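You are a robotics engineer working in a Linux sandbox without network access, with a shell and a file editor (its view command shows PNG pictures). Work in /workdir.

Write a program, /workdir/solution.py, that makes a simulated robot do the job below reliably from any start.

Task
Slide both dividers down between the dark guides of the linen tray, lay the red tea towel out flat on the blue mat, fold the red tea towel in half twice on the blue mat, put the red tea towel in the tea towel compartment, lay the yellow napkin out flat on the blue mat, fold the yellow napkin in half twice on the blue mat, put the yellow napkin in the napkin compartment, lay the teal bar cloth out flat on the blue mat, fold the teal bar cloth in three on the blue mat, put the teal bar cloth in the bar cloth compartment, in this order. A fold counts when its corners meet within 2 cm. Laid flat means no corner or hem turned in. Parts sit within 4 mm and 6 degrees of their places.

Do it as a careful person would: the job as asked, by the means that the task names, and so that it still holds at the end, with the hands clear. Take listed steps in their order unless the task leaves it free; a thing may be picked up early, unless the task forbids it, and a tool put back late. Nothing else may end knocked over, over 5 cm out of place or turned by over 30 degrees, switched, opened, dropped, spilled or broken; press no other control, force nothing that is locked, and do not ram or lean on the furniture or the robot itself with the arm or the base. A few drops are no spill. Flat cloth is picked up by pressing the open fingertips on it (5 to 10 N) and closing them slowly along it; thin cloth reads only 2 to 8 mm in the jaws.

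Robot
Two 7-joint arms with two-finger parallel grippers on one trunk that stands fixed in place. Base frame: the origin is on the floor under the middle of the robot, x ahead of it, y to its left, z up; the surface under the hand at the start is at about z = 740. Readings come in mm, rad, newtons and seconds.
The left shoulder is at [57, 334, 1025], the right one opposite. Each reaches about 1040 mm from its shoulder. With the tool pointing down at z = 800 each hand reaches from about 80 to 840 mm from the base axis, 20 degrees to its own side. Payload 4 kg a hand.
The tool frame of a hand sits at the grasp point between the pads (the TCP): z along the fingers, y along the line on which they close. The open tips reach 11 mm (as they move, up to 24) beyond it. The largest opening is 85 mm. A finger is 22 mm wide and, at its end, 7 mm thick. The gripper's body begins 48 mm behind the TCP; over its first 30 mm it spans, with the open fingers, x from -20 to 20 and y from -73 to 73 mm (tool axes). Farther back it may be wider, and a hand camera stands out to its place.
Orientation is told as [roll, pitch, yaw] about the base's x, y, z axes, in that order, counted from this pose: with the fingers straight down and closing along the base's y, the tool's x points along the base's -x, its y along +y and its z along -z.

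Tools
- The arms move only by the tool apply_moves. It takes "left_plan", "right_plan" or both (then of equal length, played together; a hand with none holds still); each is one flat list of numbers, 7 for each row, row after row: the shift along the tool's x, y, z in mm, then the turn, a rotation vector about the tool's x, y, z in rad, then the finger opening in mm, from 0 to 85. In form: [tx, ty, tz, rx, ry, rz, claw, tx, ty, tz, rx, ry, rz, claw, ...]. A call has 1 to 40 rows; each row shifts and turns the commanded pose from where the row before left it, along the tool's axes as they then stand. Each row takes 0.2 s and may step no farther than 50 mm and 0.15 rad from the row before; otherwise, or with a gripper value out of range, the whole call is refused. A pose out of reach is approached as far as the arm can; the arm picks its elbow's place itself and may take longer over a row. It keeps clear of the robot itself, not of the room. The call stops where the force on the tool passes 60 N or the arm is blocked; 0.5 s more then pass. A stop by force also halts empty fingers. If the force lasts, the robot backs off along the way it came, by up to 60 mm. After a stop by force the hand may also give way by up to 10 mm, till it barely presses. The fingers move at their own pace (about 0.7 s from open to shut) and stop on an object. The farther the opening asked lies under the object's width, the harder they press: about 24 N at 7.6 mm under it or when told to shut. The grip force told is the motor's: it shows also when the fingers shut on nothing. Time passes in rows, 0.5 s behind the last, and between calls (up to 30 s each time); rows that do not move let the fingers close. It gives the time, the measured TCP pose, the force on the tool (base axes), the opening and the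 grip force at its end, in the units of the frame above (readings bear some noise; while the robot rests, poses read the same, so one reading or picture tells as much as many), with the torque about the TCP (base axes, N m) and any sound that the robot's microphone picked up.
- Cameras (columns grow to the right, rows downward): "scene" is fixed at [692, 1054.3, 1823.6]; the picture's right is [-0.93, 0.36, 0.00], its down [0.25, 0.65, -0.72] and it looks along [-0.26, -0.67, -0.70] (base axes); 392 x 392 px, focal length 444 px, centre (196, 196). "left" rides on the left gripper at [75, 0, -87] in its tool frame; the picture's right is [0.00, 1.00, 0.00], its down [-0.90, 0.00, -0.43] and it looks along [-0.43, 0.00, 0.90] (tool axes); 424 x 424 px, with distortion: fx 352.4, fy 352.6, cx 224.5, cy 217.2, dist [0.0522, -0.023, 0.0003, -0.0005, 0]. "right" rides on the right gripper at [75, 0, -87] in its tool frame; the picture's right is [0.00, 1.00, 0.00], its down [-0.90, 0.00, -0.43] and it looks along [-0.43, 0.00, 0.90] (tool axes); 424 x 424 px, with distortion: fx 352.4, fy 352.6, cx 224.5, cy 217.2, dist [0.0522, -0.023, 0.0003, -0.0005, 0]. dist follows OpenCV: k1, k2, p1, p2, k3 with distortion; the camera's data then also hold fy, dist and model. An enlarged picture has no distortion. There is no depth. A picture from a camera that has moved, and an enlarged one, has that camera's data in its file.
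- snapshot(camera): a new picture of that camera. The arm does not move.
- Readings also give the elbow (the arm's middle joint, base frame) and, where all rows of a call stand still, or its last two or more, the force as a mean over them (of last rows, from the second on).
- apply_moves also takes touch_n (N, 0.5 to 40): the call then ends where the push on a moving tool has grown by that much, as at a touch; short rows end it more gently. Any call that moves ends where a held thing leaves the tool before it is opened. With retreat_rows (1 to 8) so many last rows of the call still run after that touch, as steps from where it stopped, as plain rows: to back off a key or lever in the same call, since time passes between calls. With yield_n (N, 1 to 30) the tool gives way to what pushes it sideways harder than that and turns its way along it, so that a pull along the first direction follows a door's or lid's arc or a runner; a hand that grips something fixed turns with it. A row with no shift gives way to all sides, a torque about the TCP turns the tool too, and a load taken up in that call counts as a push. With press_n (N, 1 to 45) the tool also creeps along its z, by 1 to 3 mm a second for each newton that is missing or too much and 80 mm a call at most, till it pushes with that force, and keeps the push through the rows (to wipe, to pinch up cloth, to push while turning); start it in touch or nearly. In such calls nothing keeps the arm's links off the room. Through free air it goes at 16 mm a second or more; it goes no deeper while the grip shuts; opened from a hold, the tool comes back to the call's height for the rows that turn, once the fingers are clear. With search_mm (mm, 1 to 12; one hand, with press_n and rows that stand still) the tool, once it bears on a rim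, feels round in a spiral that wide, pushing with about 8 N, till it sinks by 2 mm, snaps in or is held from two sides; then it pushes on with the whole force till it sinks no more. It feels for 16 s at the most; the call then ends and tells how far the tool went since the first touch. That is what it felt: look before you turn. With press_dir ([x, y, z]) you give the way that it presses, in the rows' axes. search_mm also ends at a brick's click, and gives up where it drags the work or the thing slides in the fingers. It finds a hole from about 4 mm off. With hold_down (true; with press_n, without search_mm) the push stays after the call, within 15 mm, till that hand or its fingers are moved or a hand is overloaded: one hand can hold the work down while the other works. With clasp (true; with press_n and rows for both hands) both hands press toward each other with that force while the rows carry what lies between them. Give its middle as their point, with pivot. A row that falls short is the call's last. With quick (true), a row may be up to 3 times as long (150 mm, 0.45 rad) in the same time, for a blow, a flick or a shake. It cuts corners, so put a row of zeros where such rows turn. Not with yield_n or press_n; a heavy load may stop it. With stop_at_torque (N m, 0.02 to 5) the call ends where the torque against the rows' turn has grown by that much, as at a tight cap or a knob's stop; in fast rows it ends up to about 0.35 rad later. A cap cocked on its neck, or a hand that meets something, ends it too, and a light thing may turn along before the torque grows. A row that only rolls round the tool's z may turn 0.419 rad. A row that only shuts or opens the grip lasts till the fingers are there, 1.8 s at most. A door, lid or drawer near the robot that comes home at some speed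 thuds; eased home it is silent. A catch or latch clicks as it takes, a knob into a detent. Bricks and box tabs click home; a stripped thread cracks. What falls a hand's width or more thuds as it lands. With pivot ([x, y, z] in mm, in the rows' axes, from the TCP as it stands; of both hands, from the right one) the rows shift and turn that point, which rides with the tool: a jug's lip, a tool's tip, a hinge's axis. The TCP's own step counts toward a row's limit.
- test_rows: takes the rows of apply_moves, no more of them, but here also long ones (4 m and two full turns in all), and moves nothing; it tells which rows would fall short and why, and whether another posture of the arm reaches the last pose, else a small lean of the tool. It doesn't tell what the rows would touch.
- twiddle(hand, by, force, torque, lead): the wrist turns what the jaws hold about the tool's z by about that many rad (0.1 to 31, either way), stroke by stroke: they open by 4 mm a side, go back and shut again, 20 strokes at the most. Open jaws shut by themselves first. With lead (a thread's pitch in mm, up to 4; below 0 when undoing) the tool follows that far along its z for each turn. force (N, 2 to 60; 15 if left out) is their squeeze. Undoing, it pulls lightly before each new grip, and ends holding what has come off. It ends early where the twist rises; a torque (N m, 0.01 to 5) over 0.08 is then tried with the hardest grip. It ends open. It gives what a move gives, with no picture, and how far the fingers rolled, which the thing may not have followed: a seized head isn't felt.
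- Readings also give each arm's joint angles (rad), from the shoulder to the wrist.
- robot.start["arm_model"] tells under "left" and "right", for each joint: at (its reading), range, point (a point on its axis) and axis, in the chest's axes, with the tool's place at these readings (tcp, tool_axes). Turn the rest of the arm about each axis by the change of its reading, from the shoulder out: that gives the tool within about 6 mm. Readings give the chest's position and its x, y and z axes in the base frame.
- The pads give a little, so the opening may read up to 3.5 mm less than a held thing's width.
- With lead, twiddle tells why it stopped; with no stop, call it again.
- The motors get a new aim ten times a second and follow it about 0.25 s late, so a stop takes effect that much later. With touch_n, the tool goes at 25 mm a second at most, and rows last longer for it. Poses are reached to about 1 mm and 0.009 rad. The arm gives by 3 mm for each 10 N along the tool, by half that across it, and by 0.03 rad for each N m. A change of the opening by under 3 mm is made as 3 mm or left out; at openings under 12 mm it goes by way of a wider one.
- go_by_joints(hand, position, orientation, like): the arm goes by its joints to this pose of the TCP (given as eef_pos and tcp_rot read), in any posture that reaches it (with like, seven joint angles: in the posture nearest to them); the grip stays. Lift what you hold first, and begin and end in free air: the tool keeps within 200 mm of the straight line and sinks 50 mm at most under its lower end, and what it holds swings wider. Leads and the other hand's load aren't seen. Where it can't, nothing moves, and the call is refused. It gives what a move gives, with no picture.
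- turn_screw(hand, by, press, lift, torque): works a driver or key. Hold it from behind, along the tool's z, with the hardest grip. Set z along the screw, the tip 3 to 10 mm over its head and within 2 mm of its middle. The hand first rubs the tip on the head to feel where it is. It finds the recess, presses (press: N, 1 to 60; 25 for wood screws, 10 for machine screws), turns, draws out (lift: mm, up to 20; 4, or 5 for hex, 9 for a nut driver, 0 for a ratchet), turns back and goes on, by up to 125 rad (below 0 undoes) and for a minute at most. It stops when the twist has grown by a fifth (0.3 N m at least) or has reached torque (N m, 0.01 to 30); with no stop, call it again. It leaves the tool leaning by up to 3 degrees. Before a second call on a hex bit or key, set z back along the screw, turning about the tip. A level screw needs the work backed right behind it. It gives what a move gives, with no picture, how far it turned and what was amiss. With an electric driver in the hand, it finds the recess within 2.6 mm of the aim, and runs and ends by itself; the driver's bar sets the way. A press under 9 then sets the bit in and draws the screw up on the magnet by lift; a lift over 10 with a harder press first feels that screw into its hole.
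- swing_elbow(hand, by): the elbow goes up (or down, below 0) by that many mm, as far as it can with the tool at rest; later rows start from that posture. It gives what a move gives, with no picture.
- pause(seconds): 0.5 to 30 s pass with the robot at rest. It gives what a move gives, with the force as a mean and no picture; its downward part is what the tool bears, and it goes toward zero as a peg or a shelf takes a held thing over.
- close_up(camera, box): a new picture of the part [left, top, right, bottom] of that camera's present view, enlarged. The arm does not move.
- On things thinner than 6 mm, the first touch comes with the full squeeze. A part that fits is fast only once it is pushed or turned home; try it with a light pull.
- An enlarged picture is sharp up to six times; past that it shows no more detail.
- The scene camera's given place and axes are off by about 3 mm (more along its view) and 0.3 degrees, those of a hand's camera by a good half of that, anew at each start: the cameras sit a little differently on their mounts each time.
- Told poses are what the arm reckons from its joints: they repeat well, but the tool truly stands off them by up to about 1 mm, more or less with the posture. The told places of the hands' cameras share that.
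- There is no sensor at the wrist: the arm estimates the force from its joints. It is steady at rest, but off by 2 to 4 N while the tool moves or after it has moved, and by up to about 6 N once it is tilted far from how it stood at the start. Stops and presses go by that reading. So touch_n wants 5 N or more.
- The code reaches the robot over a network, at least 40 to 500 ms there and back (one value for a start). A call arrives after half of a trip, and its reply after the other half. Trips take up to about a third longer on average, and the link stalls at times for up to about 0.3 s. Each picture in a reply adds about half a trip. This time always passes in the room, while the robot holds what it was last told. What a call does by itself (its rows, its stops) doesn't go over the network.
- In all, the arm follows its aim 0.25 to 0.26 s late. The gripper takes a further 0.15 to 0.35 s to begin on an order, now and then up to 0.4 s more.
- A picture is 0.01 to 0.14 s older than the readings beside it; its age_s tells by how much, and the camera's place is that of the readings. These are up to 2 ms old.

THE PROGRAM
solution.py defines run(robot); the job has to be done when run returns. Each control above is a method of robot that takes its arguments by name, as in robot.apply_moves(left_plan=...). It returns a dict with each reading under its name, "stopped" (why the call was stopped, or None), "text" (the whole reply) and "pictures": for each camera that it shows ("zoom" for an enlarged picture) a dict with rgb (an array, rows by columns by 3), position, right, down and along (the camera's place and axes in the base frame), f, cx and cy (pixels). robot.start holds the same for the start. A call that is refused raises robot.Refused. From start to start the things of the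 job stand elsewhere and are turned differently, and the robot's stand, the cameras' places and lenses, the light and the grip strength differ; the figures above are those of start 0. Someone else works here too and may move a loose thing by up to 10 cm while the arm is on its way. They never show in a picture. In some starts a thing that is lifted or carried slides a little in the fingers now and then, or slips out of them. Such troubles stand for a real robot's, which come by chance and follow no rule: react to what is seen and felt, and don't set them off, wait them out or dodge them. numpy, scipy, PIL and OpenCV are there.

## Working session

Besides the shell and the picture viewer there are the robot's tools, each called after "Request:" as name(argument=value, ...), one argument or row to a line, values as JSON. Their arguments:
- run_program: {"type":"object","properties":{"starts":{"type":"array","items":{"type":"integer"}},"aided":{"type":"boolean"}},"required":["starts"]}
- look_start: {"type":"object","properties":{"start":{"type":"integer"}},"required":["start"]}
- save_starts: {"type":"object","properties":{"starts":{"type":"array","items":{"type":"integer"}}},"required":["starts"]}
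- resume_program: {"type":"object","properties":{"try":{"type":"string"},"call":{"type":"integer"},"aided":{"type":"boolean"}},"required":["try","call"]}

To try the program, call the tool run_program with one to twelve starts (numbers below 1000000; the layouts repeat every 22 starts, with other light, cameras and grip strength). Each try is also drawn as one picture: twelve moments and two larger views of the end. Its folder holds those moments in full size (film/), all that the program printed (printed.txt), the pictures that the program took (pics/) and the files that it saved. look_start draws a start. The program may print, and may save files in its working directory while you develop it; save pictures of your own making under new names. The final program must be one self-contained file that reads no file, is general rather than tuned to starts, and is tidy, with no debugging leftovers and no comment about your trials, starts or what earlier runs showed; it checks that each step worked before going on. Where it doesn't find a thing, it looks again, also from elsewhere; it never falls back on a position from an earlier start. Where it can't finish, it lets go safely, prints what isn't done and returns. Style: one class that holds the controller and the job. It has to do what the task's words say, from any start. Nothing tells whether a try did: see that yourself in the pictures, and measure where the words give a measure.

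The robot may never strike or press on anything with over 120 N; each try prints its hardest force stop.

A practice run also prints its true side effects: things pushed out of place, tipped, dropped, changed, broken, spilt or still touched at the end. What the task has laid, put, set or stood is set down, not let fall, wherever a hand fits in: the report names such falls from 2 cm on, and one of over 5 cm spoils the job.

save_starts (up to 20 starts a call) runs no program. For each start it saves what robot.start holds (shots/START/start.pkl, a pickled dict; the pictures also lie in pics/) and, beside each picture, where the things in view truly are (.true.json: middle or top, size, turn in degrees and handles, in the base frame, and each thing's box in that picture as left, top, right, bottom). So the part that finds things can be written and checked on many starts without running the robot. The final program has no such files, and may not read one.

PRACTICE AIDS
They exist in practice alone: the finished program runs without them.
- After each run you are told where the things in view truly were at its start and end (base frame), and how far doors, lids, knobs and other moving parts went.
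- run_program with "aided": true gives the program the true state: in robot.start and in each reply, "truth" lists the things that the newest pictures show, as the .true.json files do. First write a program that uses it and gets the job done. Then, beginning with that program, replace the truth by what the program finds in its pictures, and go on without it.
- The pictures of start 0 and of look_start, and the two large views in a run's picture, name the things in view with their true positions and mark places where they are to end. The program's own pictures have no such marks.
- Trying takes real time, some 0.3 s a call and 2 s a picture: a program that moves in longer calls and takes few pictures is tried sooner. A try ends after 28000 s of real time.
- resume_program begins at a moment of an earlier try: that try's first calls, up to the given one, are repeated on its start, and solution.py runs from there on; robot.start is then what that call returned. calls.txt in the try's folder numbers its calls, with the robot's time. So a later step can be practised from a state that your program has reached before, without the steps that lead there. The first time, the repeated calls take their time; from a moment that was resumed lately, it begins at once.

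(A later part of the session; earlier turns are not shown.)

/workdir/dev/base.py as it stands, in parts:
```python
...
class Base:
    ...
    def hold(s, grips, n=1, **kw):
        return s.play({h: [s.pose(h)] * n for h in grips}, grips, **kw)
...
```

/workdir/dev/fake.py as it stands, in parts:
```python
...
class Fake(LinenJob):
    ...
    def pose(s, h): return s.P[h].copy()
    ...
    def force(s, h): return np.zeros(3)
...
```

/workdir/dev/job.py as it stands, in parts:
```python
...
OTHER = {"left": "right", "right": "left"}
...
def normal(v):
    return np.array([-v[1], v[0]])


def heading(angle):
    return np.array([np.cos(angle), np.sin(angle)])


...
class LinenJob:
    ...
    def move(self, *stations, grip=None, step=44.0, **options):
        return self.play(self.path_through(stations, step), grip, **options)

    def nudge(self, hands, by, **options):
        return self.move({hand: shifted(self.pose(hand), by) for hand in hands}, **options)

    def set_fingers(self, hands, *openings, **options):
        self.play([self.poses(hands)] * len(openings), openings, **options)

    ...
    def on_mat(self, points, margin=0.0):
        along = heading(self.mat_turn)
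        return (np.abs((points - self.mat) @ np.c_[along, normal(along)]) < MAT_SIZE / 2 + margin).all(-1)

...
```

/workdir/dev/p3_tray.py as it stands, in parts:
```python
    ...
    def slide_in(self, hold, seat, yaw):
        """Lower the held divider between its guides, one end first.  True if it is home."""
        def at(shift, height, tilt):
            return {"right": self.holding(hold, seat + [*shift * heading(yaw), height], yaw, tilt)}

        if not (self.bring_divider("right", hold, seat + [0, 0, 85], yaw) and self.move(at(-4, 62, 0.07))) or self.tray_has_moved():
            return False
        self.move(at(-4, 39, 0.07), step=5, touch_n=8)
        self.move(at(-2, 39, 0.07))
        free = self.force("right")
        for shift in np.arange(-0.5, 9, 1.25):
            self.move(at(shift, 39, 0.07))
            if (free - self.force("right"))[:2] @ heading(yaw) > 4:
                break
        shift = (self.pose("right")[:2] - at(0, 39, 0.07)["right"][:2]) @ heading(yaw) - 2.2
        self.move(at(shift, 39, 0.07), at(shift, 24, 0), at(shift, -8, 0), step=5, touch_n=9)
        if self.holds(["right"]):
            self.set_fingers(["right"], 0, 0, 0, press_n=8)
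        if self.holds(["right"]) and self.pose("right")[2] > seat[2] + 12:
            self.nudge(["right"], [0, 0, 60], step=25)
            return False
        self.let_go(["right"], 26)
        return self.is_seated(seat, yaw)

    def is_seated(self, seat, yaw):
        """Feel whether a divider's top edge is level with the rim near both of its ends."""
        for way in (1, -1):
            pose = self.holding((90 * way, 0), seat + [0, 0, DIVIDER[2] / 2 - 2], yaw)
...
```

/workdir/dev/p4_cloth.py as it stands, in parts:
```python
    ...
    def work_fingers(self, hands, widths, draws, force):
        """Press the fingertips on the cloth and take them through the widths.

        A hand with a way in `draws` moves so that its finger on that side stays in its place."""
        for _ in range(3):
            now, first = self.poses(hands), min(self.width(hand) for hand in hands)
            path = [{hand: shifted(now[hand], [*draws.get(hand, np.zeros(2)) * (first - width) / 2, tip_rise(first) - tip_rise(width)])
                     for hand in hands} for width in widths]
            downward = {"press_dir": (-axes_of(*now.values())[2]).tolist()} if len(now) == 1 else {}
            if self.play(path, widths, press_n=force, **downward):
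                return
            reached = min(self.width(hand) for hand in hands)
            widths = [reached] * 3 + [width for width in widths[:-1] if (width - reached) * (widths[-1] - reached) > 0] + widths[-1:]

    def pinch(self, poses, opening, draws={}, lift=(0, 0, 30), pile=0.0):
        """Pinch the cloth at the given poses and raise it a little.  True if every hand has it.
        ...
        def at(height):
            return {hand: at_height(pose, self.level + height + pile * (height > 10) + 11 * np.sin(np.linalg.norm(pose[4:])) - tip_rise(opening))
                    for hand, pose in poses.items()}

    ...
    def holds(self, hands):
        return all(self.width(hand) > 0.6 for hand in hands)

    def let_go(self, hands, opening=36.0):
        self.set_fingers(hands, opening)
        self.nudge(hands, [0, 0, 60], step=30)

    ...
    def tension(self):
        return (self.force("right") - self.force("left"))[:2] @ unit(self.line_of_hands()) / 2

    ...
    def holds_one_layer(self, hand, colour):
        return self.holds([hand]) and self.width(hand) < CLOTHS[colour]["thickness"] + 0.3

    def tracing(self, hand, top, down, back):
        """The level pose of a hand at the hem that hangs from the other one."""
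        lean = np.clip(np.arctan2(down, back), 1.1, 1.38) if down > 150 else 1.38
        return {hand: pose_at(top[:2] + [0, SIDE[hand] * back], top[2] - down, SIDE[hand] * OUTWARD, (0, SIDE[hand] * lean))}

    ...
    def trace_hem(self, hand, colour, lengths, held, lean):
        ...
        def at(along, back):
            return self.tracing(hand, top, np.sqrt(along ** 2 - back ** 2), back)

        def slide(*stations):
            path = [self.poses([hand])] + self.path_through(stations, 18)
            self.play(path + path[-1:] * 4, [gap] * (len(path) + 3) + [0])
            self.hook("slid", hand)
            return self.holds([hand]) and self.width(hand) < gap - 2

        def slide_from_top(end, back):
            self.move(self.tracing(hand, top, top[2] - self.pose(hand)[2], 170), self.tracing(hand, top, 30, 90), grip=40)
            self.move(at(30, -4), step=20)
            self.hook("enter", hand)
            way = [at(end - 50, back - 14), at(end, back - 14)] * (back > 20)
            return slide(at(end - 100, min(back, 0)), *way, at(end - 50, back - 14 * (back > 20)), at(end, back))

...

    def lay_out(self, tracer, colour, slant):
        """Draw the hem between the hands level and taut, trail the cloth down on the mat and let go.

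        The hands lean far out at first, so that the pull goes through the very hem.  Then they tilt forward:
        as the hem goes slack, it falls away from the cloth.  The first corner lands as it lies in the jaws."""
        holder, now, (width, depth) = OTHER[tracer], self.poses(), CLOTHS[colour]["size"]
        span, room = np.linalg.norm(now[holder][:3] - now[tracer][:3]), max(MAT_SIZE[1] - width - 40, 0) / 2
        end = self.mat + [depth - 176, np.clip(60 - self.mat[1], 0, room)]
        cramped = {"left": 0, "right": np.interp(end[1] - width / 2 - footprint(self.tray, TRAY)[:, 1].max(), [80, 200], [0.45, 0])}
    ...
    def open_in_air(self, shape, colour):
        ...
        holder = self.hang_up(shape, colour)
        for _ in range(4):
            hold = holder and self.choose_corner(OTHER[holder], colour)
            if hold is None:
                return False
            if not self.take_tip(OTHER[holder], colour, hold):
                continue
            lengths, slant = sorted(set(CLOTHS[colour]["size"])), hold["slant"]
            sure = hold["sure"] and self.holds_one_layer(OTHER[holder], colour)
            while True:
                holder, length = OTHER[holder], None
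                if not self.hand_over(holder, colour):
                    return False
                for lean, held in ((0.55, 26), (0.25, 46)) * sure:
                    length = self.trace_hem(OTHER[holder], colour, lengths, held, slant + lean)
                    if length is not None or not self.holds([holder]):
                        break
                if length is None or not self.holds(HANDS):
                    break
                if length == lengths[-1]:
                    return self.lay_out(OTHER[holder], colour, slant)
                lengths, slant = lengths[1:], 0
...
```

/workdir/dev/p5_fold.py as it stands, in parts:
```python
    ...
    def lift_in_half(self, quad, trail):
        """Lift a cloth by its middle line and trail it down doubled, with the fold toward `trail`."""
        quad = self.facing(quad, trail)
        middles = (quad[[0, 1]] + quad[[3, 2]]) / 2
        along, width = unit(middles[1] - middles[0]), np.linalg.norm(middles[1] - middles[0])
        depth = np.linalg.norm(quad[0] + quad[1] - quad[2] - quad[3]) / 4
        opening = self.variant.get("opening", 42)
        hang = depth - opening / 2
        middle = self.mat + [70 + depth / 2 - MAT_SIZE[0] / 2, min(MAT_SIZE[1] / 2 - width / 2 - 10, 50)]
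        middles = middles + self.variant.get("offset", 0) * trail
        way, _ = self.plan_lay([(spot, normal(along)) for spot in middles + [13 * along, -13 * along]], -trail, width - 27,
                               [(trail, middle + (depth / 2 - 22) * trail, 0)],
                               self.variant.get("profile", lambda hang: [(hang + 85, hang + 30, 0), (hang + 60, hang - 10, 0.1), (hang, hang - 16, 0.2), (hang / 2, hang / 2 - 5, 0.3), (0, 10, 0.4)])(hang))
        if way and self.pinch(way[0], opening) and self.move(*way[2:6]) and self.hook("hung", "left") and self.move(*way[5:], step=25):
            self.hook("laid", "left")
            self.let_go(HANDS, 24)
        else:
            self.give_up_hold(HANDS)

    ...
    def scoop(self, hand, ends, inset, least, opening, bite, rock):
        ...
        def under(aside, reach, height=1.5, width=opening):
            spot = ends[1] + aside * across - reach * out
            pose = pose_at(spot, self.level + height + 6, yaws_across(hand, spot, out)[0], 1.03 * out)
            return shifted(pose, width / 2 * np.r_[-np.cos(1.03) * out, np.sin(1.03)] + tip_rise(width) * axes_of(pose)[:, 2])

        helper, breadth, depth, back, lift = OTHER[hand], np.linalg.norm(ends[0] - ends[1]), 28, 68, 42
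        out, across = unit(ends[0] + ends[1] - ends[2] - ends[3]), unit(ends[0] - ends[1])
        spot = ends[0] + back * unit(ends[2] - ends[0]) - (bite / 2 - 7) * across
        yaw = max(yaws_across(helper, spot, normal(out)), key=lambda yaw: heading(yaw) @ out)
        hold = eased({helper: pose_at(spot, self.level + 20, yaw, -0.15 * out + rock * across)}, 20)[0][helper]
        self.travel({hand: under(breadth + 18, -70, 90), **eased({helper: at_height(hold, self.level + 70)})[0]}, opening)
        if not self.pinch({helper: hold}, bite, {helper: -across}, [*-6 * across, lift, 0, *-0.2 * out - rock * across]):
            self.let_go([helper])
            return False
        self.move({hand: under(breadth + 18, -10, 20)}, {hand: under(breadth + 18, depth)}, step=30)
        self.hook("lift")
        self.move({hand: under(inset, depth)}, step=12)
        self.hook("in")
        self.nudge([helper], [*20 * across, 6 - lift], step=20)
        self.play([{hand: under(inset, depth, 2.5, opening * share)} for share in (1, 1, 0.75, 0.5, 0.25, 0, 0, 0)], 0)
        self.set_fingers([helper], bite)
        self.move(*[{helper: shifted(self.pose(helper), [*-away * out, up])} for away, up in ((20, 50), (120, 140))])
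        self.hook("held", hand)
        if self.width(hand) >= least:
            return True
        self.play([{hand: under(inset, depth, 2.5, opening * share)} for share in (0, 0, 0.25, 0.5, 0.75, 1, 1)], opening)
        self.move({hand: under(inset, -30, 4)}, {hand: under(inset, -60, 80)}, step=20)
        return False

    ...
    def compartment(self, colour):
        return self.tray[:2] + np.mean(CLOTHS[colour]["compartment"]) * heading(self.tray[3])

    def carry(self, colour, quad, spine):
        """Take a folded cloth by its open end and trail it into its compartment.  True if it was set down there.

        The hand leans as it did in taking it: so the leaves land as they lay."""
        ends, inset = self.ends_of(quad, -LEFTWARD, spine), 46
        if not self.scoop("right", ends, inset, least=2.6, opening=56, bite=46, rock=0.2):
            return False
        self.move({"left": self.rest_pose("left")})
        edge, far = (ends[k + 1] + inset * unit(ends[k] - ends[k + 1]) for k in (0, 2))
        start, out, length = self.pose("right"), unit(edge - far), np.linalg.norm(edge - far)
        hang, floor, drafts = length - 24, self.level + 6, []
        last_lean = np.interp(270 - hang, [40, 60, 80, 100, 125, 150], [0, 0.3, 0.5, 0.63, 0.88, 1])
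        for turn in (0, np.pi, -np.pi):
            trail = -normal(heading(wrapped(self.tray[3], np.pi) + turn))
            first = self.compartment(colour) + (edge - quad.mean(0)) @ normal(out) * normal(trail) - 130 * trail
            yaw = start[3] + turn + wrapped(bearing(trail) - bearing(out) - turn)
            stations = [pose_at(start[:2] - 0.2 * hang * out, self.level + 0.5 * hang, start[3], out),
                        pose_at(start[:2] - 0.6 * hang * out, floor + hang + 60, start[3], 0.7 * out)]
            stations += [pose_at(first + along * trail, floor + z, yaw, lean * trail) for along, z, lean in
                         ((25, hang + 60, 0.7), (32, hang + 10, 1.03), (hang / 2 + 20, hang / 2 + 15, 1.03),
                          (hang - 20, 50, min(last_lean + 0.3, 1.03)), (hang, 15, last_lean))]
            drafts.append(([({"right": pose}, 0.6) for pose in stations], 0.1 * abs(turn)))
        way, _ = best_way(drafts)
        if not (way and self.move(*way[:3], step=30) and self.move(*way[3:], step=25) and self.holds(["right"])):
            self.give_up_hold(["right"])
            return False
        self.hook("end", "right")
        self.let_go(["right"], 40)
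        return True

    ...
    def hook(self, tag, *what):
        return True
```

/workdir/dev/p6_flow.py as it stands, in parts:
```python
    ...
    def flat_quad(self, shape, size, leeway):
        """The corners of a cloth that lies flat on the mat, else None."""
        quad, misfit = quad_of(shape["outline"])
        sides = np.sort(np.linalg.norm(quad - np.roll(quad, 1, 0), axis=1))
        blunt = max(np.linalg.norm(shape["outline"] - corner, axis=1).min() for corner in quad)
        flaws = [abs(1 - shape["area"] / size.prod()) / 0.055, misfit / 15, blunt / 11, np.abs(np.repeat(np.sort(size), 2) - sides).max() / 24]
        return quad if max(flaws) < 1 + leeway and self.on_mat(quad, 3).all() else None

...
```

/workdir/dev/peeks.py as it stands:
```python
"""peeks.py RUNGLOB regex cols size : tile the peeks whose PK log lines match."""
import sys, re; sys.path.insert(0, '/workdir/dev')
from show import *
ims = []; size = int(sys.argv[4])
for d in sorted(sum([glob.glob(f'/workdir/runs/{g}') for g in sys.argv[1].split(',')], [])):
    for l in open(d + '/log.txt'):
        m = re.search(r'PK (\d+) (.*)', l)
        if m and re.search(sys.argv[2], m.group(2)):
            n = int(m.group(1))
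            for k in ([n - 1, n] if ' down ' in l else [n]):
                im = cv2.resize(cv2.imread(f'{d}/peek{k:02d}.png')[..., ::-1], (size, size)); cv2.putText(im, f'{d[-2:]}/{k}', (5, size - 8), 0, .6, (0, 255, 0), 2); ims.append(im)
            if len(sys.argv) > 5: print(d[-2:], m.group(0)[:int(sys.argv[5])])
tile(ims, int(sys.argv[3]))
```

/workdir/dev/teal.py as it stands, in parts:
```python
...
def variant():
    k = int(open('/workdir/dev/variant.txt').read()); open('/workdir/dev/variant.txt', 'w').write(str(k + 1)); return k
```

```bash
cd /workdir; grep -B8 -A1 "< lay_out False" runs/062_start99/log.txt runs/062_start103/log.txt -h | cut -c1-330; sed -n '/^\[256/,/^\[266/p' runs/062_start97/log.txt | cut -c1-250 | head -30; for n in 111 116 96 97 98 99 102 103 105 106; do echo -n "$n: "; grep -B1 -E "< (take_tip|hang_up|hand_over) " runs/062_start$n/log.txt | grep -v "^--" | awk '/apply|pinch/{match($0,/ w[0-9.]+/); w=substr($0,RSTART+2,RLENGTH-2)} /< take_tip/{printf "tip %s, ", w} /< hang_up/{printf "| hang %s, ", w}'; echo; done
```

```text
[338   645 1962] slid 2.0 28
[338   645 1962] < trace_hem 275.00
[338   645 1962] > lay_out left yellow 0.64
[339   648 1970]     . apply 8  l[ 399  192 1057] w2.0 F[ 0.2 -5.1 -2.8] j[-0.9  0.5 -0.6  2.  -0.9  1.3 -0.8] r[ 400  -73 1050] w1.7 F[0.6 6.2 4.1] j[-0.8  0.8 -0.9  2.2 -1.2  1.   2.6]
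[339   648 1970] > stretch 270.00
[340   649 1977]     . apply 6 {'touch_n': 5} l[ 401  221 1057] w0.0 F[ 0.  -0.9 -0.7] j[-0.9  0.5 -0.6  2.  -0.8  1.3 -0.8] r[ 402 -101 1050] w1.7 F[-0.8  1.7  4. ] j[-0.8  0.8 -0.9  2.1 -1.1  1.   2.6] stopped in row 6 (left hand): the held thing left the tool; the commanded pose is now the measured one
[340   649 1977] < stretch [-0.41 52.57]
[340   649 1977] RES taut 271.38
[340   649 1977] < lay_out False
[340   649 1977] < open_in_air False
--
[319   708 1971] slid 1.9 43
[319   708 1971] < trace_hem 275.00
[319   708 1971] > lay_out left yellow 0.44
[320   710 1981]     . apply 8  l[ 401  123 1062] w1.9 F[-2.7 -5.1  1.4] j[ 0.1  0.2  0.3  2.  -1.   1.3 -0.9] r[ 400 -141 1049] w1.6 F[ 1.   4.  -1.1] j[-0.9  0.7 -0.7  2.1 -1.1  1.2  2.6]
[320   710 1981] > stretch 270.00
[321   712 1988]     . apply 6 {'touch_n': 5} l[ 402  150 1062] w0.0 F[-3.4 -1.4  2.8] j[ 0.   0.2  0.3  2.  -1.   1.4 -0.9] r[ 401 -169 1049] w1.6 F[ 2.5  0.4 -2.8] j[-0.9  0.7 -0.7  2.1 -1.   1.2  2.5] stopped in row 6 (left hand): the held thing left the tool; the commanded pose is now the measured one
[321   712 1988] < stretch [-0.52 51.83]
[321   712 1988] RES taut 271.47
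[321   712 1988] < lay_out False
[321   712 1988] < open_in_air False
[256   463 1312] PK 10 take_tip at tip r w38.3 c1 [23, 4, -17] (0.1, 1200.0, [[499, -36, 884], [435, -36, 870], [480, -103, 1088], [394, 57, 1145]])
[257   464 1316]     . apply 1  r[443 -40 892] w2.3 F[ 3.1 -1.7  1.4] j[-0.1  1.1 -0.1  1.8 -1.3  1.5 -0.4]
[257   464 1316] < take_tip True
[257   464 1316] > hand_over right red
[258   469 1338]     . apply 21  l[ 268   34 1180] w4.9 F[-0.3 -1.6 -0.3] j[ 0.8  0.1 -0.2  1.3  0.   1.7 -0.1] r[ 440  -24 1260] w2.0 F[ 3.9 -1.6 -1.3] j[-0.3  0.2 -0.3  1.7 -1.4  1.4  0.9]
[259   471 1343]     . apply 1  l[ 268   34 1180] w50.5 F[-0.1 -1.5  0.1] j[ 0.8  0.1 -0.2  1.3  0.   1.7 -0.1]
[260   473 1349]     . apply 3  l[ 269  154 1210] w50.5 F[ 0.1 -0.8 -2. ] j[ 0.7 -0.1 -0.   1.4 -0.   1.8  0.1]
[260   473 1349] < hand_over True
[261   479 1372]     . apply 28  l[ 440  214 1161] w40.3 F[-2.1  1.  -0.4] j[-0.2  0.4  0.4  1.8 -1.2  2.  -0.8] r[ 440   -8 1280] w2.0 F[ 1.6 -0.2 -0.4] j[ 0.4  0.4 -0.4  0.6 -0.1  1.9  0.8]
[262   480 1377]     . apply 5  r[ 440   -8 1280] w2.0 F[ 1.6 -0.3 -0.3] j[ 0.4  0.4 -0.4  0.6 -0.1  1.9  0.8]
[263   483 1385]     . apply 9  r[ 432   -8 1280] w2.0 F[ 1.5 -1.9 -2.6] j[ 0.6  0.2 -0.2  1.   0.   1.5 -0.3]
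[264   485 1390]     . apply 6  r[ 432   -8 1279] w2.0 F[ 1.8 -1.3 -1.7] j[ 0.6  0.2 -0.2  1.   0.   1.5 -0.3]
[264   485 1390] > choose_corner left red
[265   489 1401]     . apply 13  l[549 104 925] w85.3 F[-0.6  0.7 -0.3] j[ 0.2  1.   0.2  0.9 -0.7  1.8 -0.7]
[267   491 1407]     . apply 5  r[ 436   -3 1190] w2.0 F[ 3.6 -0.9  0.7] j[ 0.6  0.3 -0.2  1.   0.1  1.6 -0.3]
[268   492 1412]     . apply 6  r[ 436   -3 1191] w2.0 F[ 3.4 -1.1  0.8] j[ 0.6  0.3 -0.2  1.   0.1  1.6 -0.3]
[269   494 1416]     . apply 1  l[550 103 924] w85.3 F[-0.1  0.4  0.4] j[ 0.2  1.   0.2  0.9 -0.7  1.8 -0.8]
[271   496 1424]     . apply 3  r[ 434   -5 1234] w2.0 F[ 3.2 -0.5 -0.1] j[ 0.6  0.3 -0.2  1.   0.1  1.6 -0.3]
[272   498 1428]     . apply 6  r[ 434   -5 1234] w2.0 F[ 3.2 -0.6 -0.1] j[ 0.6  0.3 -0.2  1.   0.1  1.6 -0.3]
[273   499 1431]     . apply 1  l[550 102 925] w85.3 F[0.2 0.5 0.5] j[ 0.2  1.   0.2  0.9 -0.7  1.8 -0.8]
[275   500 1437]     . apply 3  r[ 437   -3 1187] w2.0 F[ 1.2 -0.6 -0.2] j[ 0.6  0.3 -0.2  1.   0.1  1.6 -0.3]
[276   502 1443]     . apply 6  r[ 437   -3 1187] w2.0 F[ 1.2 -0.6 -0.3] j[ 0.6  0.3 -0.2  1.   0.1  1.6 -0.3]
[277   503 1445]     . apply 1  l[550 103 925] w85.3 F[ 0.9  0.  -0.4] j[ 0.2  1.   0.2  0.9 -0.7  1.8 -0.8]
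[279   504 1450]     . apply 2  r[ 435   -5 1226] w2.0 F[ 2.9  1.3 -1.5] j[ 0.6  0.3 -0.2  1.   0.1  1.6 -0.3]
[280   506 1454]     . apply 6  r[ 435   -4 1226] w2.0 F[ 2.8  1.2 -1.1] j[ 0.6  0.3 -0.2  1.   0.1  1.6 -0.3]
[281   506 1457]     . apply 1  l[551 103 924] w85.3 F[ 0.   0.6 -0.3] j[ 0.2  1.   0.2  0.9 -0.7  1.8 -0.8]
[283   508 1460]     . apply 1  l[549 103 926] w85.3 F[ 0.4  0.4 -1.1] j[ 0.2  1.   0.2  0.9 -0.7  1.8 -0.8]
[285   509 1466]     . apply 6  l[481 146 925] w85.3 F[ 0.6  2.2 -1.1] j[ 0.1  0.6  0.3  1.7 -0.9  1.4 -0.7]
[287   511 1473]     . apply 6  l[398 145 924] w85.3 F[ 0.9 -0.1  0. ] j[ 0.2  0.3  0.4  2.3 -1.3  0.9 -0.7]
[288   511 1474] tip [379. -40. 827.] c2 err [-61. -39. -29.] miss 1.8 mf 0.82 cost 4.19 risk 0.10 turn 1.11 z [ 769.  856.  958. 1223.]
111: | hang 1.6, tip 1.6, | hang 4.1, tip 1.9, tip 1.9, tip 0.0, tip 1.6, 
116: | hang 2.0, tip 2.0, 
96: | hang 8.8, tip 1.6, tip 1.6, | hang 3.2, tip 1.6, tip 1.6, 
97: | hang 9.6, tip 1.7, | hang 4.9, tip 2.3, tip 0.0, tip 2.0, tip 2.0, 
98: | hang 1.9, tip 1.3, tip 1.6, 
99: | hang 2.0, tip 1.7, | hang 2.3, tip 1.7, tip 1.7, 
102: | hang 4.7, tip 1.6, tip 1.6, tip 1.6, 
103: | hang 1.9, tip 1.6, | hang 2.8, tip 1.6, tip 1.6, 
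105: | hang 2.4, tip 1.6, | hang 3.2, tip 1.6, 
106: | hang 3.4, tip 1.9, tip 1.9, | hang 2.3, tip 0.0, tip 1.5, tip 0.0, tip 0.0, 
```

```bash
cd /workdir; python3 dev/peeks.py '062_*' 'at tip' 8 230 60
```

```text
02 PK 1 take_tip at tip r w37.8 c0 [22, -13, -27] (0.1, 1264.0,
02 PK 2 take_tip at tip l w38.2 c2 [21, -3, 10] (0.09, 1353.0, 
02 PK 3 take_tip at tip r w37.4 c0 [22, 2, -17] (0.09, 1346.0, 
03 PK 1 take_tip at tip r w37.5 c0 [21, -1, -17] (0.13, 1140.0,
03 PK 10 take_tip at tip l w38.4 c0 [28, -4, 2] (0.15, 1098.0, 
03 PK 11 take_tip at tip r w38.4 c2 [20, 0, -19] (0.1, 1200.0, 
05 PK 1 take_tip at tip r w37.6 c2 [21, -4, -1] (0.16, 1115.0, 
05 PK 10 take_tip at tip r w37.6 c1 [19, 1, -18] (0.1, 1267.0, 
06 PK 1 take_tip at tip r w38.4 c0 [20, -4, -16] (0.09, 1208.0,
06 PK 2 take_tip at tip l w38.0 c2 [3, 16, 5] (0.09, 1365.0, [[
06 PK 5 take_tip at tip r w38.0 c1 [19, -10, 7] (0.13, 1182.0, 
06 PK 6 take_tip at tip r w38.0 c1 [20, -2, -15] (0.12, 1181.0,
06 PK 7 take_tip at tip r w38.0 c3 [-28, -56, 12] (0.09, 1355.0
06 PK 8 take_tip at tip r w38.0 c2 [-6, 2, 41] (0.08, 1364.0, [
11 PK 1 take_tip at tip r w38.1 c1 [20, -2, -4] (0.17, 1167.0, 
11 PK 10 take_tip at tip r w38.1 c0 [14, -2, -21] (0.1, 1174.0,
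11 PK 11 take_tip at tip r w38.3 c3 [20, -6, 1] (0.12, 1359.0, 
11 PK 12 take_tip at tip l w38.3 c1 [6, -23, 6] (0.12, 1343.0, 
11 PK 13 take_tip at tip l w38.1 c1 [7, -2, -13] (0.12, 1362.0,
16 PK 1 take_tip at tip r w38.4 c1 [18, -6, -26] (0.11, 1274.0,
96 PK 1 take_tip at tip r w37.6 c1 [33, 7, 2] (0.12, 1216.0, [[
96 PK 2 take_tip at tip l w37.6 c3 [26, 5, -6] (0.14, 1320.0, [
96 PK 11 take_tip at tip r w38.3 c2 [30, 0, -5] (0.13, 1077.0, 
96 PK 12 take_tip at tip l w37.6 c0 [20, 0, -14] (0.11, 1223.0,
97 PK 1 take_tip at tip r w38.0 c0 [19, 0, -19] (0.13, 1147.0, 
97 PK 10 take_tip at tip r w38.3 c1 [23, 4, -17] (0.1, 1200.0, 
97 PK 11 take_tip at tip l w37.7 c3 [-15, -61, 10] (0.13, 1335.
97 PK 12 take_tip at tip l w38.0 c3 [18, -24, 12] (0.14, 1330.0
97 PK 13 take_tip at tip r w37.7 c1 [21, 17, 2] (0.13, 1320.0, 
98 PK 1 take_tip at tip r w37.6 c1 [12, 13, -39] (0.1, 1270.0, 
98 PK 2 take_tip at tip l w38.4 c3 [35, -4, -14] (0.13, 1347.0,
99 PK 1 take_tip at tip r w37.7 c0 [21, -1, -21] (0.11, 1149.0,
99 PK 10 take_tip at tip l w37.7 c0 [-5, 1, 48] (0.11, 1074.0, 
99 PK 11 take_tip at tip r w37.7 c2 [23, 0, -15] (0.12, 1162.0,
```

```bash
cd /workdir; for n in 111 96 97 99 103 105; do echo "=== $n"; awk '/> scoop/{p=1; print substr($0,18,12)} p && /< pinch/{print "   pinch", last} /apply/{match($0,/ w[0-9.]+/); last=substr($0,RSTART,RLENGTH)} p && /press_n/{n++} p && /PK .* in /{print "   ", substr($0,18,190)} /< scoop/{p=0} /RES stage .* [12] /{print substr($0,18,200)} /RES ends/{print "   ", substr($0,index($0,"(0."),200)} /PK .* (carry|fold_end_over) end/{print "   ", substr($0,18,200)} /RES put/{print "   put", substr($0,index($0,"(0."),200)}' runs/062_start$n/log.txt; done; python3 dev/peeks.py '062_*' ' in ' 6 300
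```

```text
=== 111
RES stage yellow 1 (0.47, 763.0, [[389, 147, 743], [388, -124, 743], [389, -130, 744], [385, 147, 744]]) pairs [4. 6. 6. 4.] spread 277.0
> scoop left
   pinch  w2.4
    PK 6 fold_end_over in l w55.9 c3 [-35, -42, -28] (0.4, 818.0, [[384, 149, 751], [391, -117, 743], [390, -122, 744], [384, 148, 751]])
    (0.45, 768.0, [[398, 143, 764], [390, -117, 743], [389, -122, 744], [399, 143, 765]])
    PK 7 fold_end_over end l w1.9 c3 [-21, 0, -26] (0.23, 787.0, [[386, -107, 786], [391, -121, 743], [390, -126, 744], [386, -106, 783]])
RES stage yellow 2 (0.24, 773.0, [[387, -122, 746], [391, -121, 743], [390, -126, 744], [391, -127, 746]]) pairs [4. 4. 1. 1.] spread 6.0
> scoop righ
   pinch  w2.4
    PK 8 carry in r w56.4 c1 [-61, 36, -12] (0.18, 807.0, [[378, -107, 748], [384, -108, 746], [383, -113, 749], [381, -113, 750]])
    PK 9 carry end r w3.2 c1 [-40, 15, -11] (0.22, 778.0, [[475, -454, 768], [483, -460, 758], [480, -460, 769], [479, -458, 771]])
   put (0.23, 778.0, [[477, -460, 751], [482, -462, 749], [482, -466, 750], [481, -466, 751]]) spread 8.0
=== 96
RES stage red 1 (0.5, 756.0, [[319, 194, 745], [322, 188, 743], [320, -223, 743], [318, -223, 744]]) pairs [7. 7. 2. 2.] spread 417.0
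> scoop left
   pinch  w8.8
    PK 7 fold_end_over in l w56.0 c0 [-50, -44, -23] (0.47, 799.0, [[302, 188, 746], [292, 178, 743], [323, -223, 743], [320, -223, 744]])
    (0.5, 766.0, [[313, 182, 759], [303, 183, 747], [323, -223, 743], [320, -222, 744]])
    PK 8 fold_end_over end l w2.3 c0 [-38, 12, -18] (0.26, 783.0, [[328, -211, 774], [316, -206, 771], [323, -223, 743], [320, -223, 744]])
RES stage red 2 (0.26, 770.0, [[331, -225, 746], [316, -214, 747], [323, -223, 743], [320, -223, 745]]) pairs [ 8. 10.  3.  3.] spread 19.0
RES stage red 2 (0.26, 770.0, [[333, -145, 746], [317, -132, 747], [325, -144, 743], [322, -144, 745]]) pairs [ 8. 13.  3.  3.] spread 21.0
> scoop righ
   pinch  w7.2
    PK 9 carry in r w56.3 c1 [-60, 32, -21] (0.24, 806.0, [[299, -142, 753], [304, -131, 754], [278, -135, 743], [275, -134, 744]])
    PK 10 carry end r w5.2 c1 [-41, -8, -21] (0.23, 796.0, [[607, -522, 791], [612, -514, 786], [590, -533, 749], [586, -512, 796]])
   put (0.24, 791.0, [[607, -539, 765], [611, -531, 764], [590, -533, 749], [589, -522, 791]]) spread 25.0
RES stage yellow 1 (0.5, 753.0, [[322, 151, 743], [328, -123, 743], [322, -130, 743], [320, 145, 743]]) pairs [6. 9. 9. 6.] spread 281.0
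> scoop left
   pinch  w2.9
    PK 17 fold_end_over in l w56.3 c3 [-44, -43, -20] (0.44, 796.0, [[312, 150, 743], [332, -122, 743], [327, -129, 743], [311, 143, 745]])
    (0.49, 764.0, [[324, 146, 760], [331, -121, 743], [326, -128, 743], [327, 142, 764]])
    PK 18 fold_end_over end l w2.0 c3 [-29, 3, -23] (0.25, 785.0, [[323, -113, 784], [331, -122, 743], [326, -128, 744], [326, -111, 780]])
RES stage yellow 2 (0.26, 759.0, [[318, -126, 745], [330, -122, 743], [326, -128, 743], [321, -127, 744]]) pairs [3. 7. 5. 3.] spread 13.0
> scoop righ
   pinch  w1.6
    PK 19 carry in r w56.0 c3 [-61, 43, -20] (0.23, 804.0, [[299, -119, 746], [295, -117, 743], [290, -122, 744], [303, -121, 746]])
    PK 20 carry end r w3.6 c3 [-48, -5, -21] (0.22, 786.0, [[422, -454, 779], [408, -448, 749], [408, -450, 775], [422, -454, 777]])
   put (0.23, 778.0, [[427, -459, 762], [408, -448, 748], [408, -457, 755], [427, -460, 761]]) spread 22.0
=== 97
RES stage yellow 1 (0.5, 758.0, [[327, -84, 743], [326, 190, 743], [320, 192, 745], [340, -82, 745]]) pairs [13.  6.  6. 13.] spread 276.0
> scoop left
   pinch  w2.0
    PK 6 fold_end_over in l w56.3 c1 [-41, -44, -20] (0.45, 791.0, [[330, -86, 743], [316, 184, 744], [315, 189, 750], [343, -82, 745]])
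    (0.47, 769.0, [[329, -86, 743], [322, 185, 756], [335, 194, 769], [340, -78, 745]])
    PK 7 fold_end_over end l w2.3 c3 [-23, 28, 5] (0.25, 791.0, [[331, -90, 743], [327, -63, 783], [342, -71, 791], [340, -81, 745]])
RES stage yellow 2 (0.27, 766.0, [[331, -90, 743], [325, -85, 745], [335, -99, 743], [340, -81, 744]]) pairs [ 8.  8. 10. 13.] spread 19.0
> scoop righ
   pinch  w2.9
    PK 8 carry in r w56.3 c3 [-51, 31, 2] (0.22, 804.0, [[304, -70, 743], [306, -66, 747], [312, -83, 743], [319, -66, 744]])
    PK 9 carry end r w2.9 c3 [-41, 4, 3] (0.25, 776.0, [[415, -411, 750], [411, -392, 761], [422, -408, 768], [429, -392, 759]])
   put (0.26, 772.0, [[413, -410, 749], [412, -397, 751], [425, -416, 750], [431, -409, 750]]) spread 23.0
=== 99
RES stage yellow 1 (0.49, 766.0, [[323, -68, 743], [342, 202, 743], [339, 201, 745], [336, -72, 751]]) pairs [14.  3.  3. 14.] spread 274.0
> scoop left
   pinch  w2.3
    PK 6 fold_end_over in l w55.7 c1 [-56, -52, -33] (0.36, 805.0, [[337, -62, 743], [333, 211, 743], [327, 210, 745], [352, -63, 751]])
    (0.38, 779.0, [[332, -50, 743], [339, 164, 747], [343, 164, 749], [346, -54, 750]])
    PK 7 fold_end_over end l w2.0 c3 [-6, 26, -2] (0.26, 777.0, [[332, -51, 743], [319, -30, 752], [324, -35, 748], [346, -56, 752]])
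RES stage yellow 2 (0.26, 769.0, [[332, -51, 743], [319, -28, 744], [325, -33, 743], [346, -55, 752]]) pairs [15.  8.  8. 15.] spread 38.0
> scoop righ
   pinch  w2.3
    PK 8 carry in r w56.3 c3 [-44, 28, -17] (0.22, 801.0, [[307, -26, 743], [307, -7, 746], [308, -12, 743], [321, -33, 756]])
    PK 9 carry end r w2.9 c3 [-22, -1, -15] (0.22, 786.0, [[425, -406, 760], [428, -391, 757], [430, -393, 755], [449, -408, 771]])
   put (0.23, 784.0, [[424, -408, 749], [428, -389, 753], [432, -393, 750], [450, -420, 753]]) spread 38.0
=== 103
RES stage yellow 1 (0.5, 762.0, [[336, -175, 743], [344, 96, 743], [337, 104, 744], [333, -173, 744]]) pairs [ 4. 11. 11.  4.] spread 279.0
> scoop left
   pinch  w1.9
    PK 6 fold_end_over in l w56.4 c2 [-34, -38, -39] (0.43, 800.0, [[341, -171, 743], [315, 90, 743], [335, 108, 759], [335, -165, 744]])
    (0.47, 772.0, [[339, -171, 743], [321, 90, 758], [353, 108, 772], [332, -162, 744]])
    PK 7 fold_end_over end l w1.9 c2 [-15, -1, -39] (0.23, 798.0, [[339, -174, 743], [341, -157, 776], [370, -155, 798], [333, -165, 744]])
RES stage yellow 2 (0.24, 779.0, [[339, -174, 743], [351, -158, 746], [390, -179, 744], [333, -165, 744]]) pairs [11. 19. 44. 11.] spread 59.0
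> scoop righ
   pinch  w2.5
    PK 8 carry in r w56.4 c2 [-22, 21, -42] (0.16, 808.0, [[335, -181, 743], [341, -160, 747], [362, -175, 775], [331, -170, 743]])
    PK 9 carry end r w2.8 c1 [-28, -1, -12] (0.22, 787.0, [[443, -523, 772], [450, -502, 770], [484, -519, 782], [437, -508, 774]])
   put (0.25, 785.0, [[450, -545, 749], [449, -505, 754], [488, -531, 751], [441, -531, 752]]) spread 47.0
=== 105
RES stage yellow 1 (0.51, 755.0, [[319, 101, 746], [321, -172, 747], [321, -175, 743], [322, 96, 743]]) pairs [6. 3. 3. 6.] spread 276.0
> scoop left
   pinch  w1.9
    PK 6 fold_end_over in l w56.0 c0 [-43, -43, -27] (0.44, 798.0, [[311, 99, 749], [328, -170, 747], [328, -173, 743], [298, 90, 743]])
    (0.49, 769.0, [[327, 96, 769], [326, -169, 747], [326, -173, 743], [311, 92, 755]])
    PK 7 fold_end_over end l w1.9 c0 [-26, 4, -30] (0.25, 786.0, [[343, -159, 786], [326, -169, 748], [325, -174, 743], [326, -157, 779]])
RES stage yellow 2 (0.26, 775.0, [[346, -186, 743], [326, -170, 746], [325, -174, 743], [328, -172, 748]]) pairs [23.  3.  4.  3.] spread 26.0
> scoop righ
   pinch  w1.9
    PK 8 carry in r w56.3 c0 [-49, 34, -27] (0.22, 799.0, [[323, -177, 756], [284, -156, 747], [282, -160, 744], [313, -160, 750]])
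    PK 9 carry end r w2.9 c3 [-34, -3, -20] (0.23, 797.0, [[446, -520, 783], [410, -478, 794], [409, -481, 797], [436, -506, 777]])
   put (0.24, 787.0, [[443, -527, 760], [411, -490, 782], [410, -493, 783], [433, -511, 757]]) spread 49.0
RES stage red 1 (0.51, 758.0, [[324, 143, 743], [320, 143, 744], [319, -273, 745], [323, -271, 743]]) pairs [4. 4. 4. 4.] spread 416.0
> scoop left
   pinch  w9.1
    PK 15 fold_end_over in l w56.3 c1 [-49, -43, -20] (0.47, 798.0, [[294, 134, 743], [303, 136, 745], [321, -272, 745], [325, -270, 743]])
    (0.49, 770.0, [[303, 134, 754], [316, 133, 760], [321, -271, 745], [325, -269, 743]])
    PK 16 fold_end_over end l w2.4 c1 [-36, 2, -21] (0.26, 787.0, [[313, -245, 776], [327, -247, 777], [321, -271, 745], [325, -269, 743]])
RES stage red 2 (0.26, 764.0, [[316, -262, 747], [329, -268, 746], [321, -271, 745], [325, -269, 743]]) pairs [10.  4.  4.  4.] spread 14.0
RES stage red 2 (0.26, 764.0, [[317, -180, 747], [329, -187, 746], [322, -191, 745], [326, -189, 743]]) pairs [12.  4.  4.  4.] spread 14.0
> scoop righ
   pinch  w3.2
    PK 17 carry in r w56.8 c0 [-55, 38, -24] (0.22, 814.0, [[308, -181, 751], [306, -183, 747], [300, -186, 745], [304, -185, 743]])
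    PK 18 carry end r w3.5 c0 [-33, -4, -29] (0.23, 792.0, [[619, -571, 791], [615, -574, 792], [608, -579, 788], [623, -596, 774]])
   put (0.25, 768.0, [[619, -593, 757], [616, -596, 755], [608, -598, 751], [614, -604, 749]]) spread 12.0
```

View /workdir/dev/v.png

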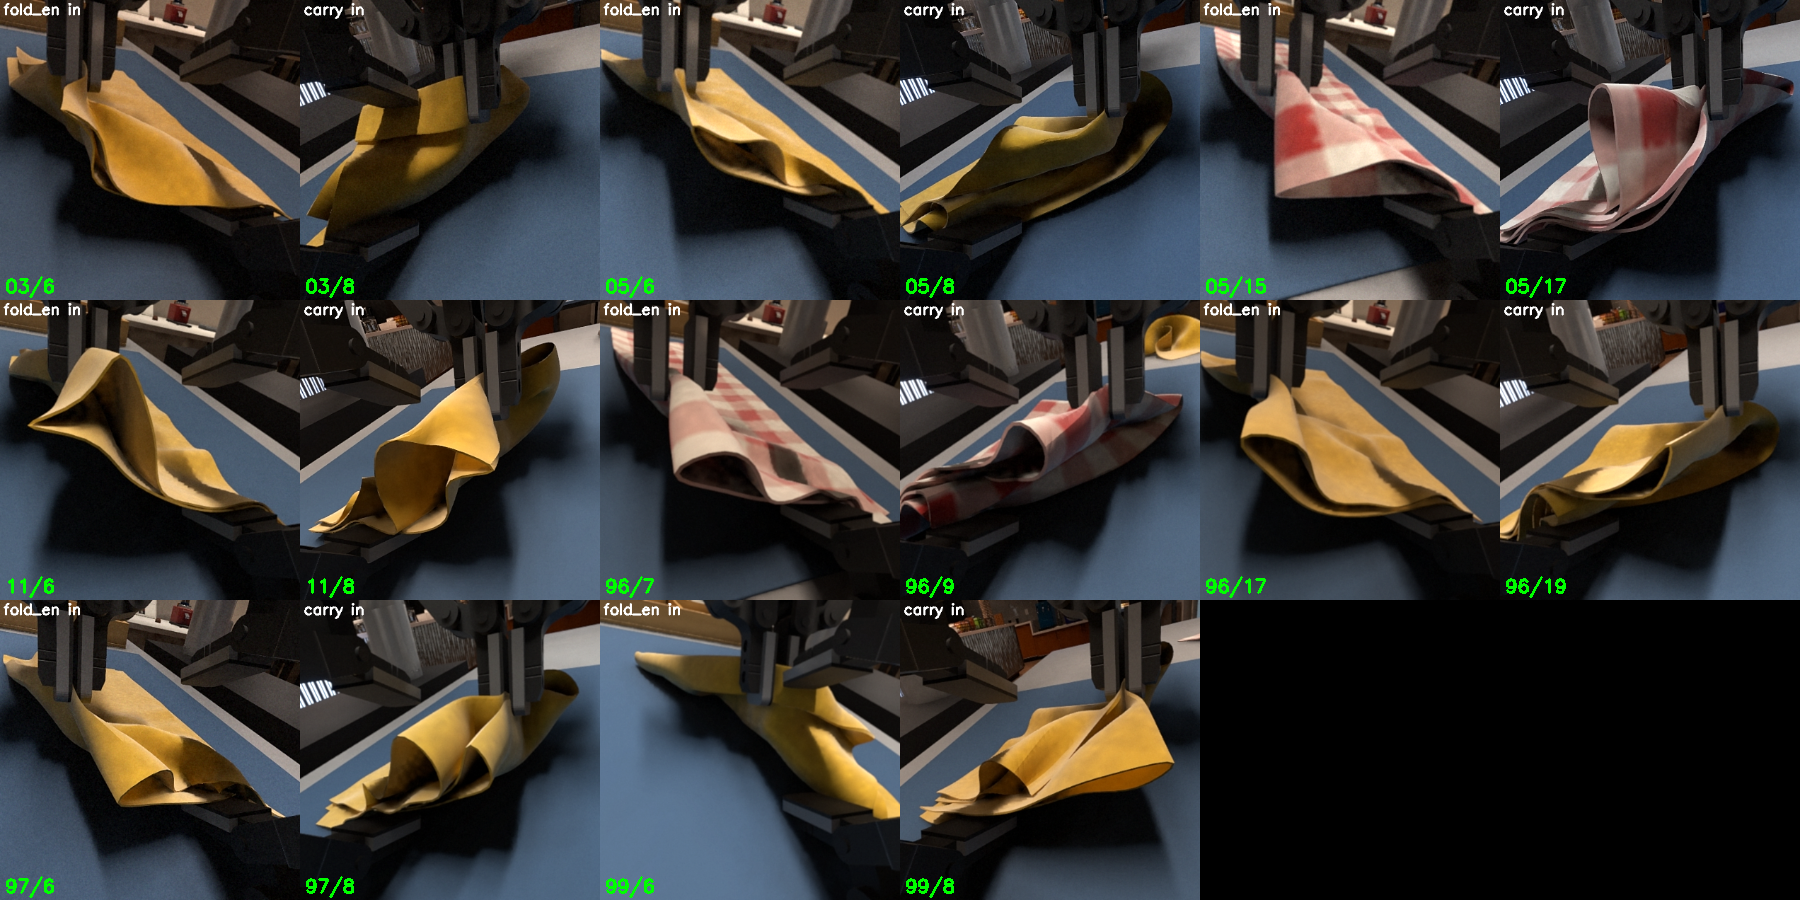

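```bash
cd /workdir/dev; for p in 3_tray 4_cloth 5_fold 6_flow; do cp p$p.py p${p%%_*}_062.txt; done; python3 - <<'EOF'
import re
def sub(f, a, b):
    s = open(f).read(); assert s.count(a) == 1, (f, a, s.count(a)); open(f, 'w').write(s.replace(a, b))
# dividers
sub('p3_tray.py', 'self.move(at(-4, 62, 0.07))', 'self.move(at(-1.5, 62, 0.07))')
sub('p3_tray.py', '''        self.move(at(-4, 39, 0.07), step=5, touch_n=8)
        self.move(at(-2, 39, 0.07))
        free = self.force("right")
        for shift in np.arange(-0.5, 9, 1.25):
''', '''        for first in (-1.5, -5.5):
            self.move(at(first, 39, 0.07), step=5, touch_n=8)
            if self.pose("right")[2] < at(first, 44, 0.07)["right"][2]:
                break
            self.move(at(first, 58, 0.07), at(first - 4, 58, 0.07))
        self.move(at(first, 39, 0.07))
        free = self.force("right")
        for shift in np.arange(first + 1.5, 9, 1.25):
''')
sub('p3_tray.py', '''        self.let_go(["right"], 26)
        return self.is_seated(seat, yaw)
''', '''        self.let_go(["right"], 26)
        if not self.is_seated(seat, yaw):
            return False
        self.tray[:2] += np.clip(shift, -3, 3) * heading(yaw)
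        return True
''')
# stretch
sub('p4_cloth.py', '''        for _ in range(3):
            room = longest''', '''        for _ in range(3 * (self.tension() < 3.5)):
            room = longest''')
# trace
s = open('p4_cloth.py').read()
a = s.index('        def slide_from_top(end, back):'); b = s.index('    def lay_out(')
s = s[:a] + '''        def slide_from_top(end, back, bow=8):
            self.move(self.tracing(hand, top, top[2] - self.pose(hand)[2], 170), self.tracing(hand, top, 30, 90), grip=40)
            self.move(at(30, -4), step=20)
            self.hook("enter", hand)
            return slide(at(end / 2, back / 2 - bow), at(end, back))

        length, end = lengths[0], lengths[0] - held - 20
        back = next((back for back in (0.3 * end - 40, 0.2 * end - 50) if self.holds([holder]) and slide_from_top(end, back)), None)
        if back is None:
            return None
        if lengths[-1] > length and slide(at(end + lengths[-1] - length, back + 16)):
            length, end, back = lengths[-1], end + lengths[-1] - length, back + 16
        if self.holds([hand]) or slide_from_top(end, back):
            while back < 150 and slide(at(end - 50, back - 8), at(end, back + 14)):
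                back += 14
        taken = any(slide_from_top(end, back - margin, bow) and self.holds_one_layer(hand, colour) for margin, bow in ((6, 10), (16, 20)))
        return length if taken else None

''' + s[b:]
open('p4_cloth.py', 'w').write(s)
sub('p4_cloth.py', '''            sure = hold["sure"] and self.holds_one_layer(OTHER[holder], colour)
''', '')
sub('p4_cloth.py', '''                for lean, held in ((0.55, 26), (0.25, 46)) * sure:''', '''                sure = hold["sure"] and self.holds_one_layer(holder, colour)
                for lean, held in ((0.55, 26), (0.25, 46)) * sure:''')
# scoop
sub('p5_fold.py', '''        if not self.pinch({helper: hold}, bite, {helper: -across}, [*-6 * across, lift, 0, *-0.2 * out - rock * across]):''',
 '''        if not self.pinch({helper: hold}, bite, {helper: -across}, [*-10 * across, lift, 0, *-0.2 * out - rock * across]):''')
sub('p5_fold.py', '''        self.hook("lift")
        self.move({hand: under(inset, depth)}, step=12)
        self.hook("in")
        self.nudge([helper], [*20 * across, 6 - lift], step=20)
''', '''        self.move({hand: under(breadth - 52, depth)}, step=12)
        self.hook("lift")
        self.nudge([helper], [*10 * across, 5 - lift], step=14)
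        if self.variant.get("unpinch"):
            self.work_fingers([helper], [0, 0, 0, 14, 20, 26, 32, 32], {helper: -across}, 5)
        self.set_fingers([helper], *[self.grip[helper]] * 4, press_n=5, hold_down=True)
        self.hook("pinned")
        self.move({hand: under(inset, depth)}, step=12)
        self.hook("in")
''')
sub('p5_fold.py', '''        self.set_fingers([helper], bite)
''', '''        self.nudge([helper], [0, 0, 8])
        self.set_fingers([helper], 32)
''')
sub('p5_fold.py', '''first = self.compartment(colour) + (edge - quad.mean(0)) @ normal(out) * normal(trail) - 130 * trail''',
 '''first = self.compartment(colour) + (edge - quad.mean(0) + 5 * spine) @ normal(out) * normal(trail) - 130 * trail''')
sub('p5_fold.py', '''        opening = self.variant.get("opening", 42)
''', '''        opening = 42
''')
sub('p5_fold.py', '''        middles = middles + self.variant.get("offset", 0) * trail
''', '')
sub('p5_fold.py', '''self.variant.get("profile", lambda hang: [(hang + 85, hang + 30, 0), (hang + 60, hang - 10, 0.1), (hang, hang - 16, 0.2), (hang / 2, hang / 2 - 5, 0.3), (0, 10, 0.4)])(hang))''',
 '''[(hang + 85, hang + 30, 0), (hang + 60, hang - 10, 0.1), (hang, hang - 16, 0.2), (hang / 2, hang / 2 - 5, 0.3), (0, 10, 0.4)])''')
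sub('p6_flow.py', 'self.on_mat(quad, 3).all()', 'self.on_mat(quad, 6 + 200 * leeway).all()')
EOF
./build.sh; cat t7.py | head -60; grep -n "hold_down\|press_n" fake.py
```

```text
from fake import *
for mat in ([440, 10], [440, 210], [490, -140], [390, 10]):
    c = Fake(mat); print(mat); c.tray_has_moved = lambda: False; c.is_put_away = lambda *a: True; c.width = lambda h: max(c.grip[h], 3.5)
    c.shape_in = lambda *a: dict(outline=np.vstack([np.linspace(c.q[k], c.q[(k + 1) % 4], 100) for k in range(4)])); c.picture = lambda cam: None
    def rect(mid, sx, sy): return c.mat + mid + np.array([[-1, -1], [1, -1], [1, 1], [-1, 1]]) * [sx / 2, sy / 2]
    for colour, w, d in (('red', 412, 273), ('yellow', 275, 275)):
        c.lift_in_half(rect([-20, 14], d, w), AHEAD); y = min(230 - w / 2, 50)
        c.q = rect([-77, y], d / 2, w); c.fold_end_over(colour, c.q, AHEAD)
        print(c.put_away(colour, rect([-77, y - w / 4], d / 2, w / 2), None), c.put_away(colour, rect([-77, -94 + w / 4], d / 2, w / 2), None)); c.show(); c.worst = {}
    c.fold_in_three(rect([-30, 50], 247, 247), AHEAD); print(c.put_away('teal', rect([50, 50], 86, 247), None)); c.show()
```

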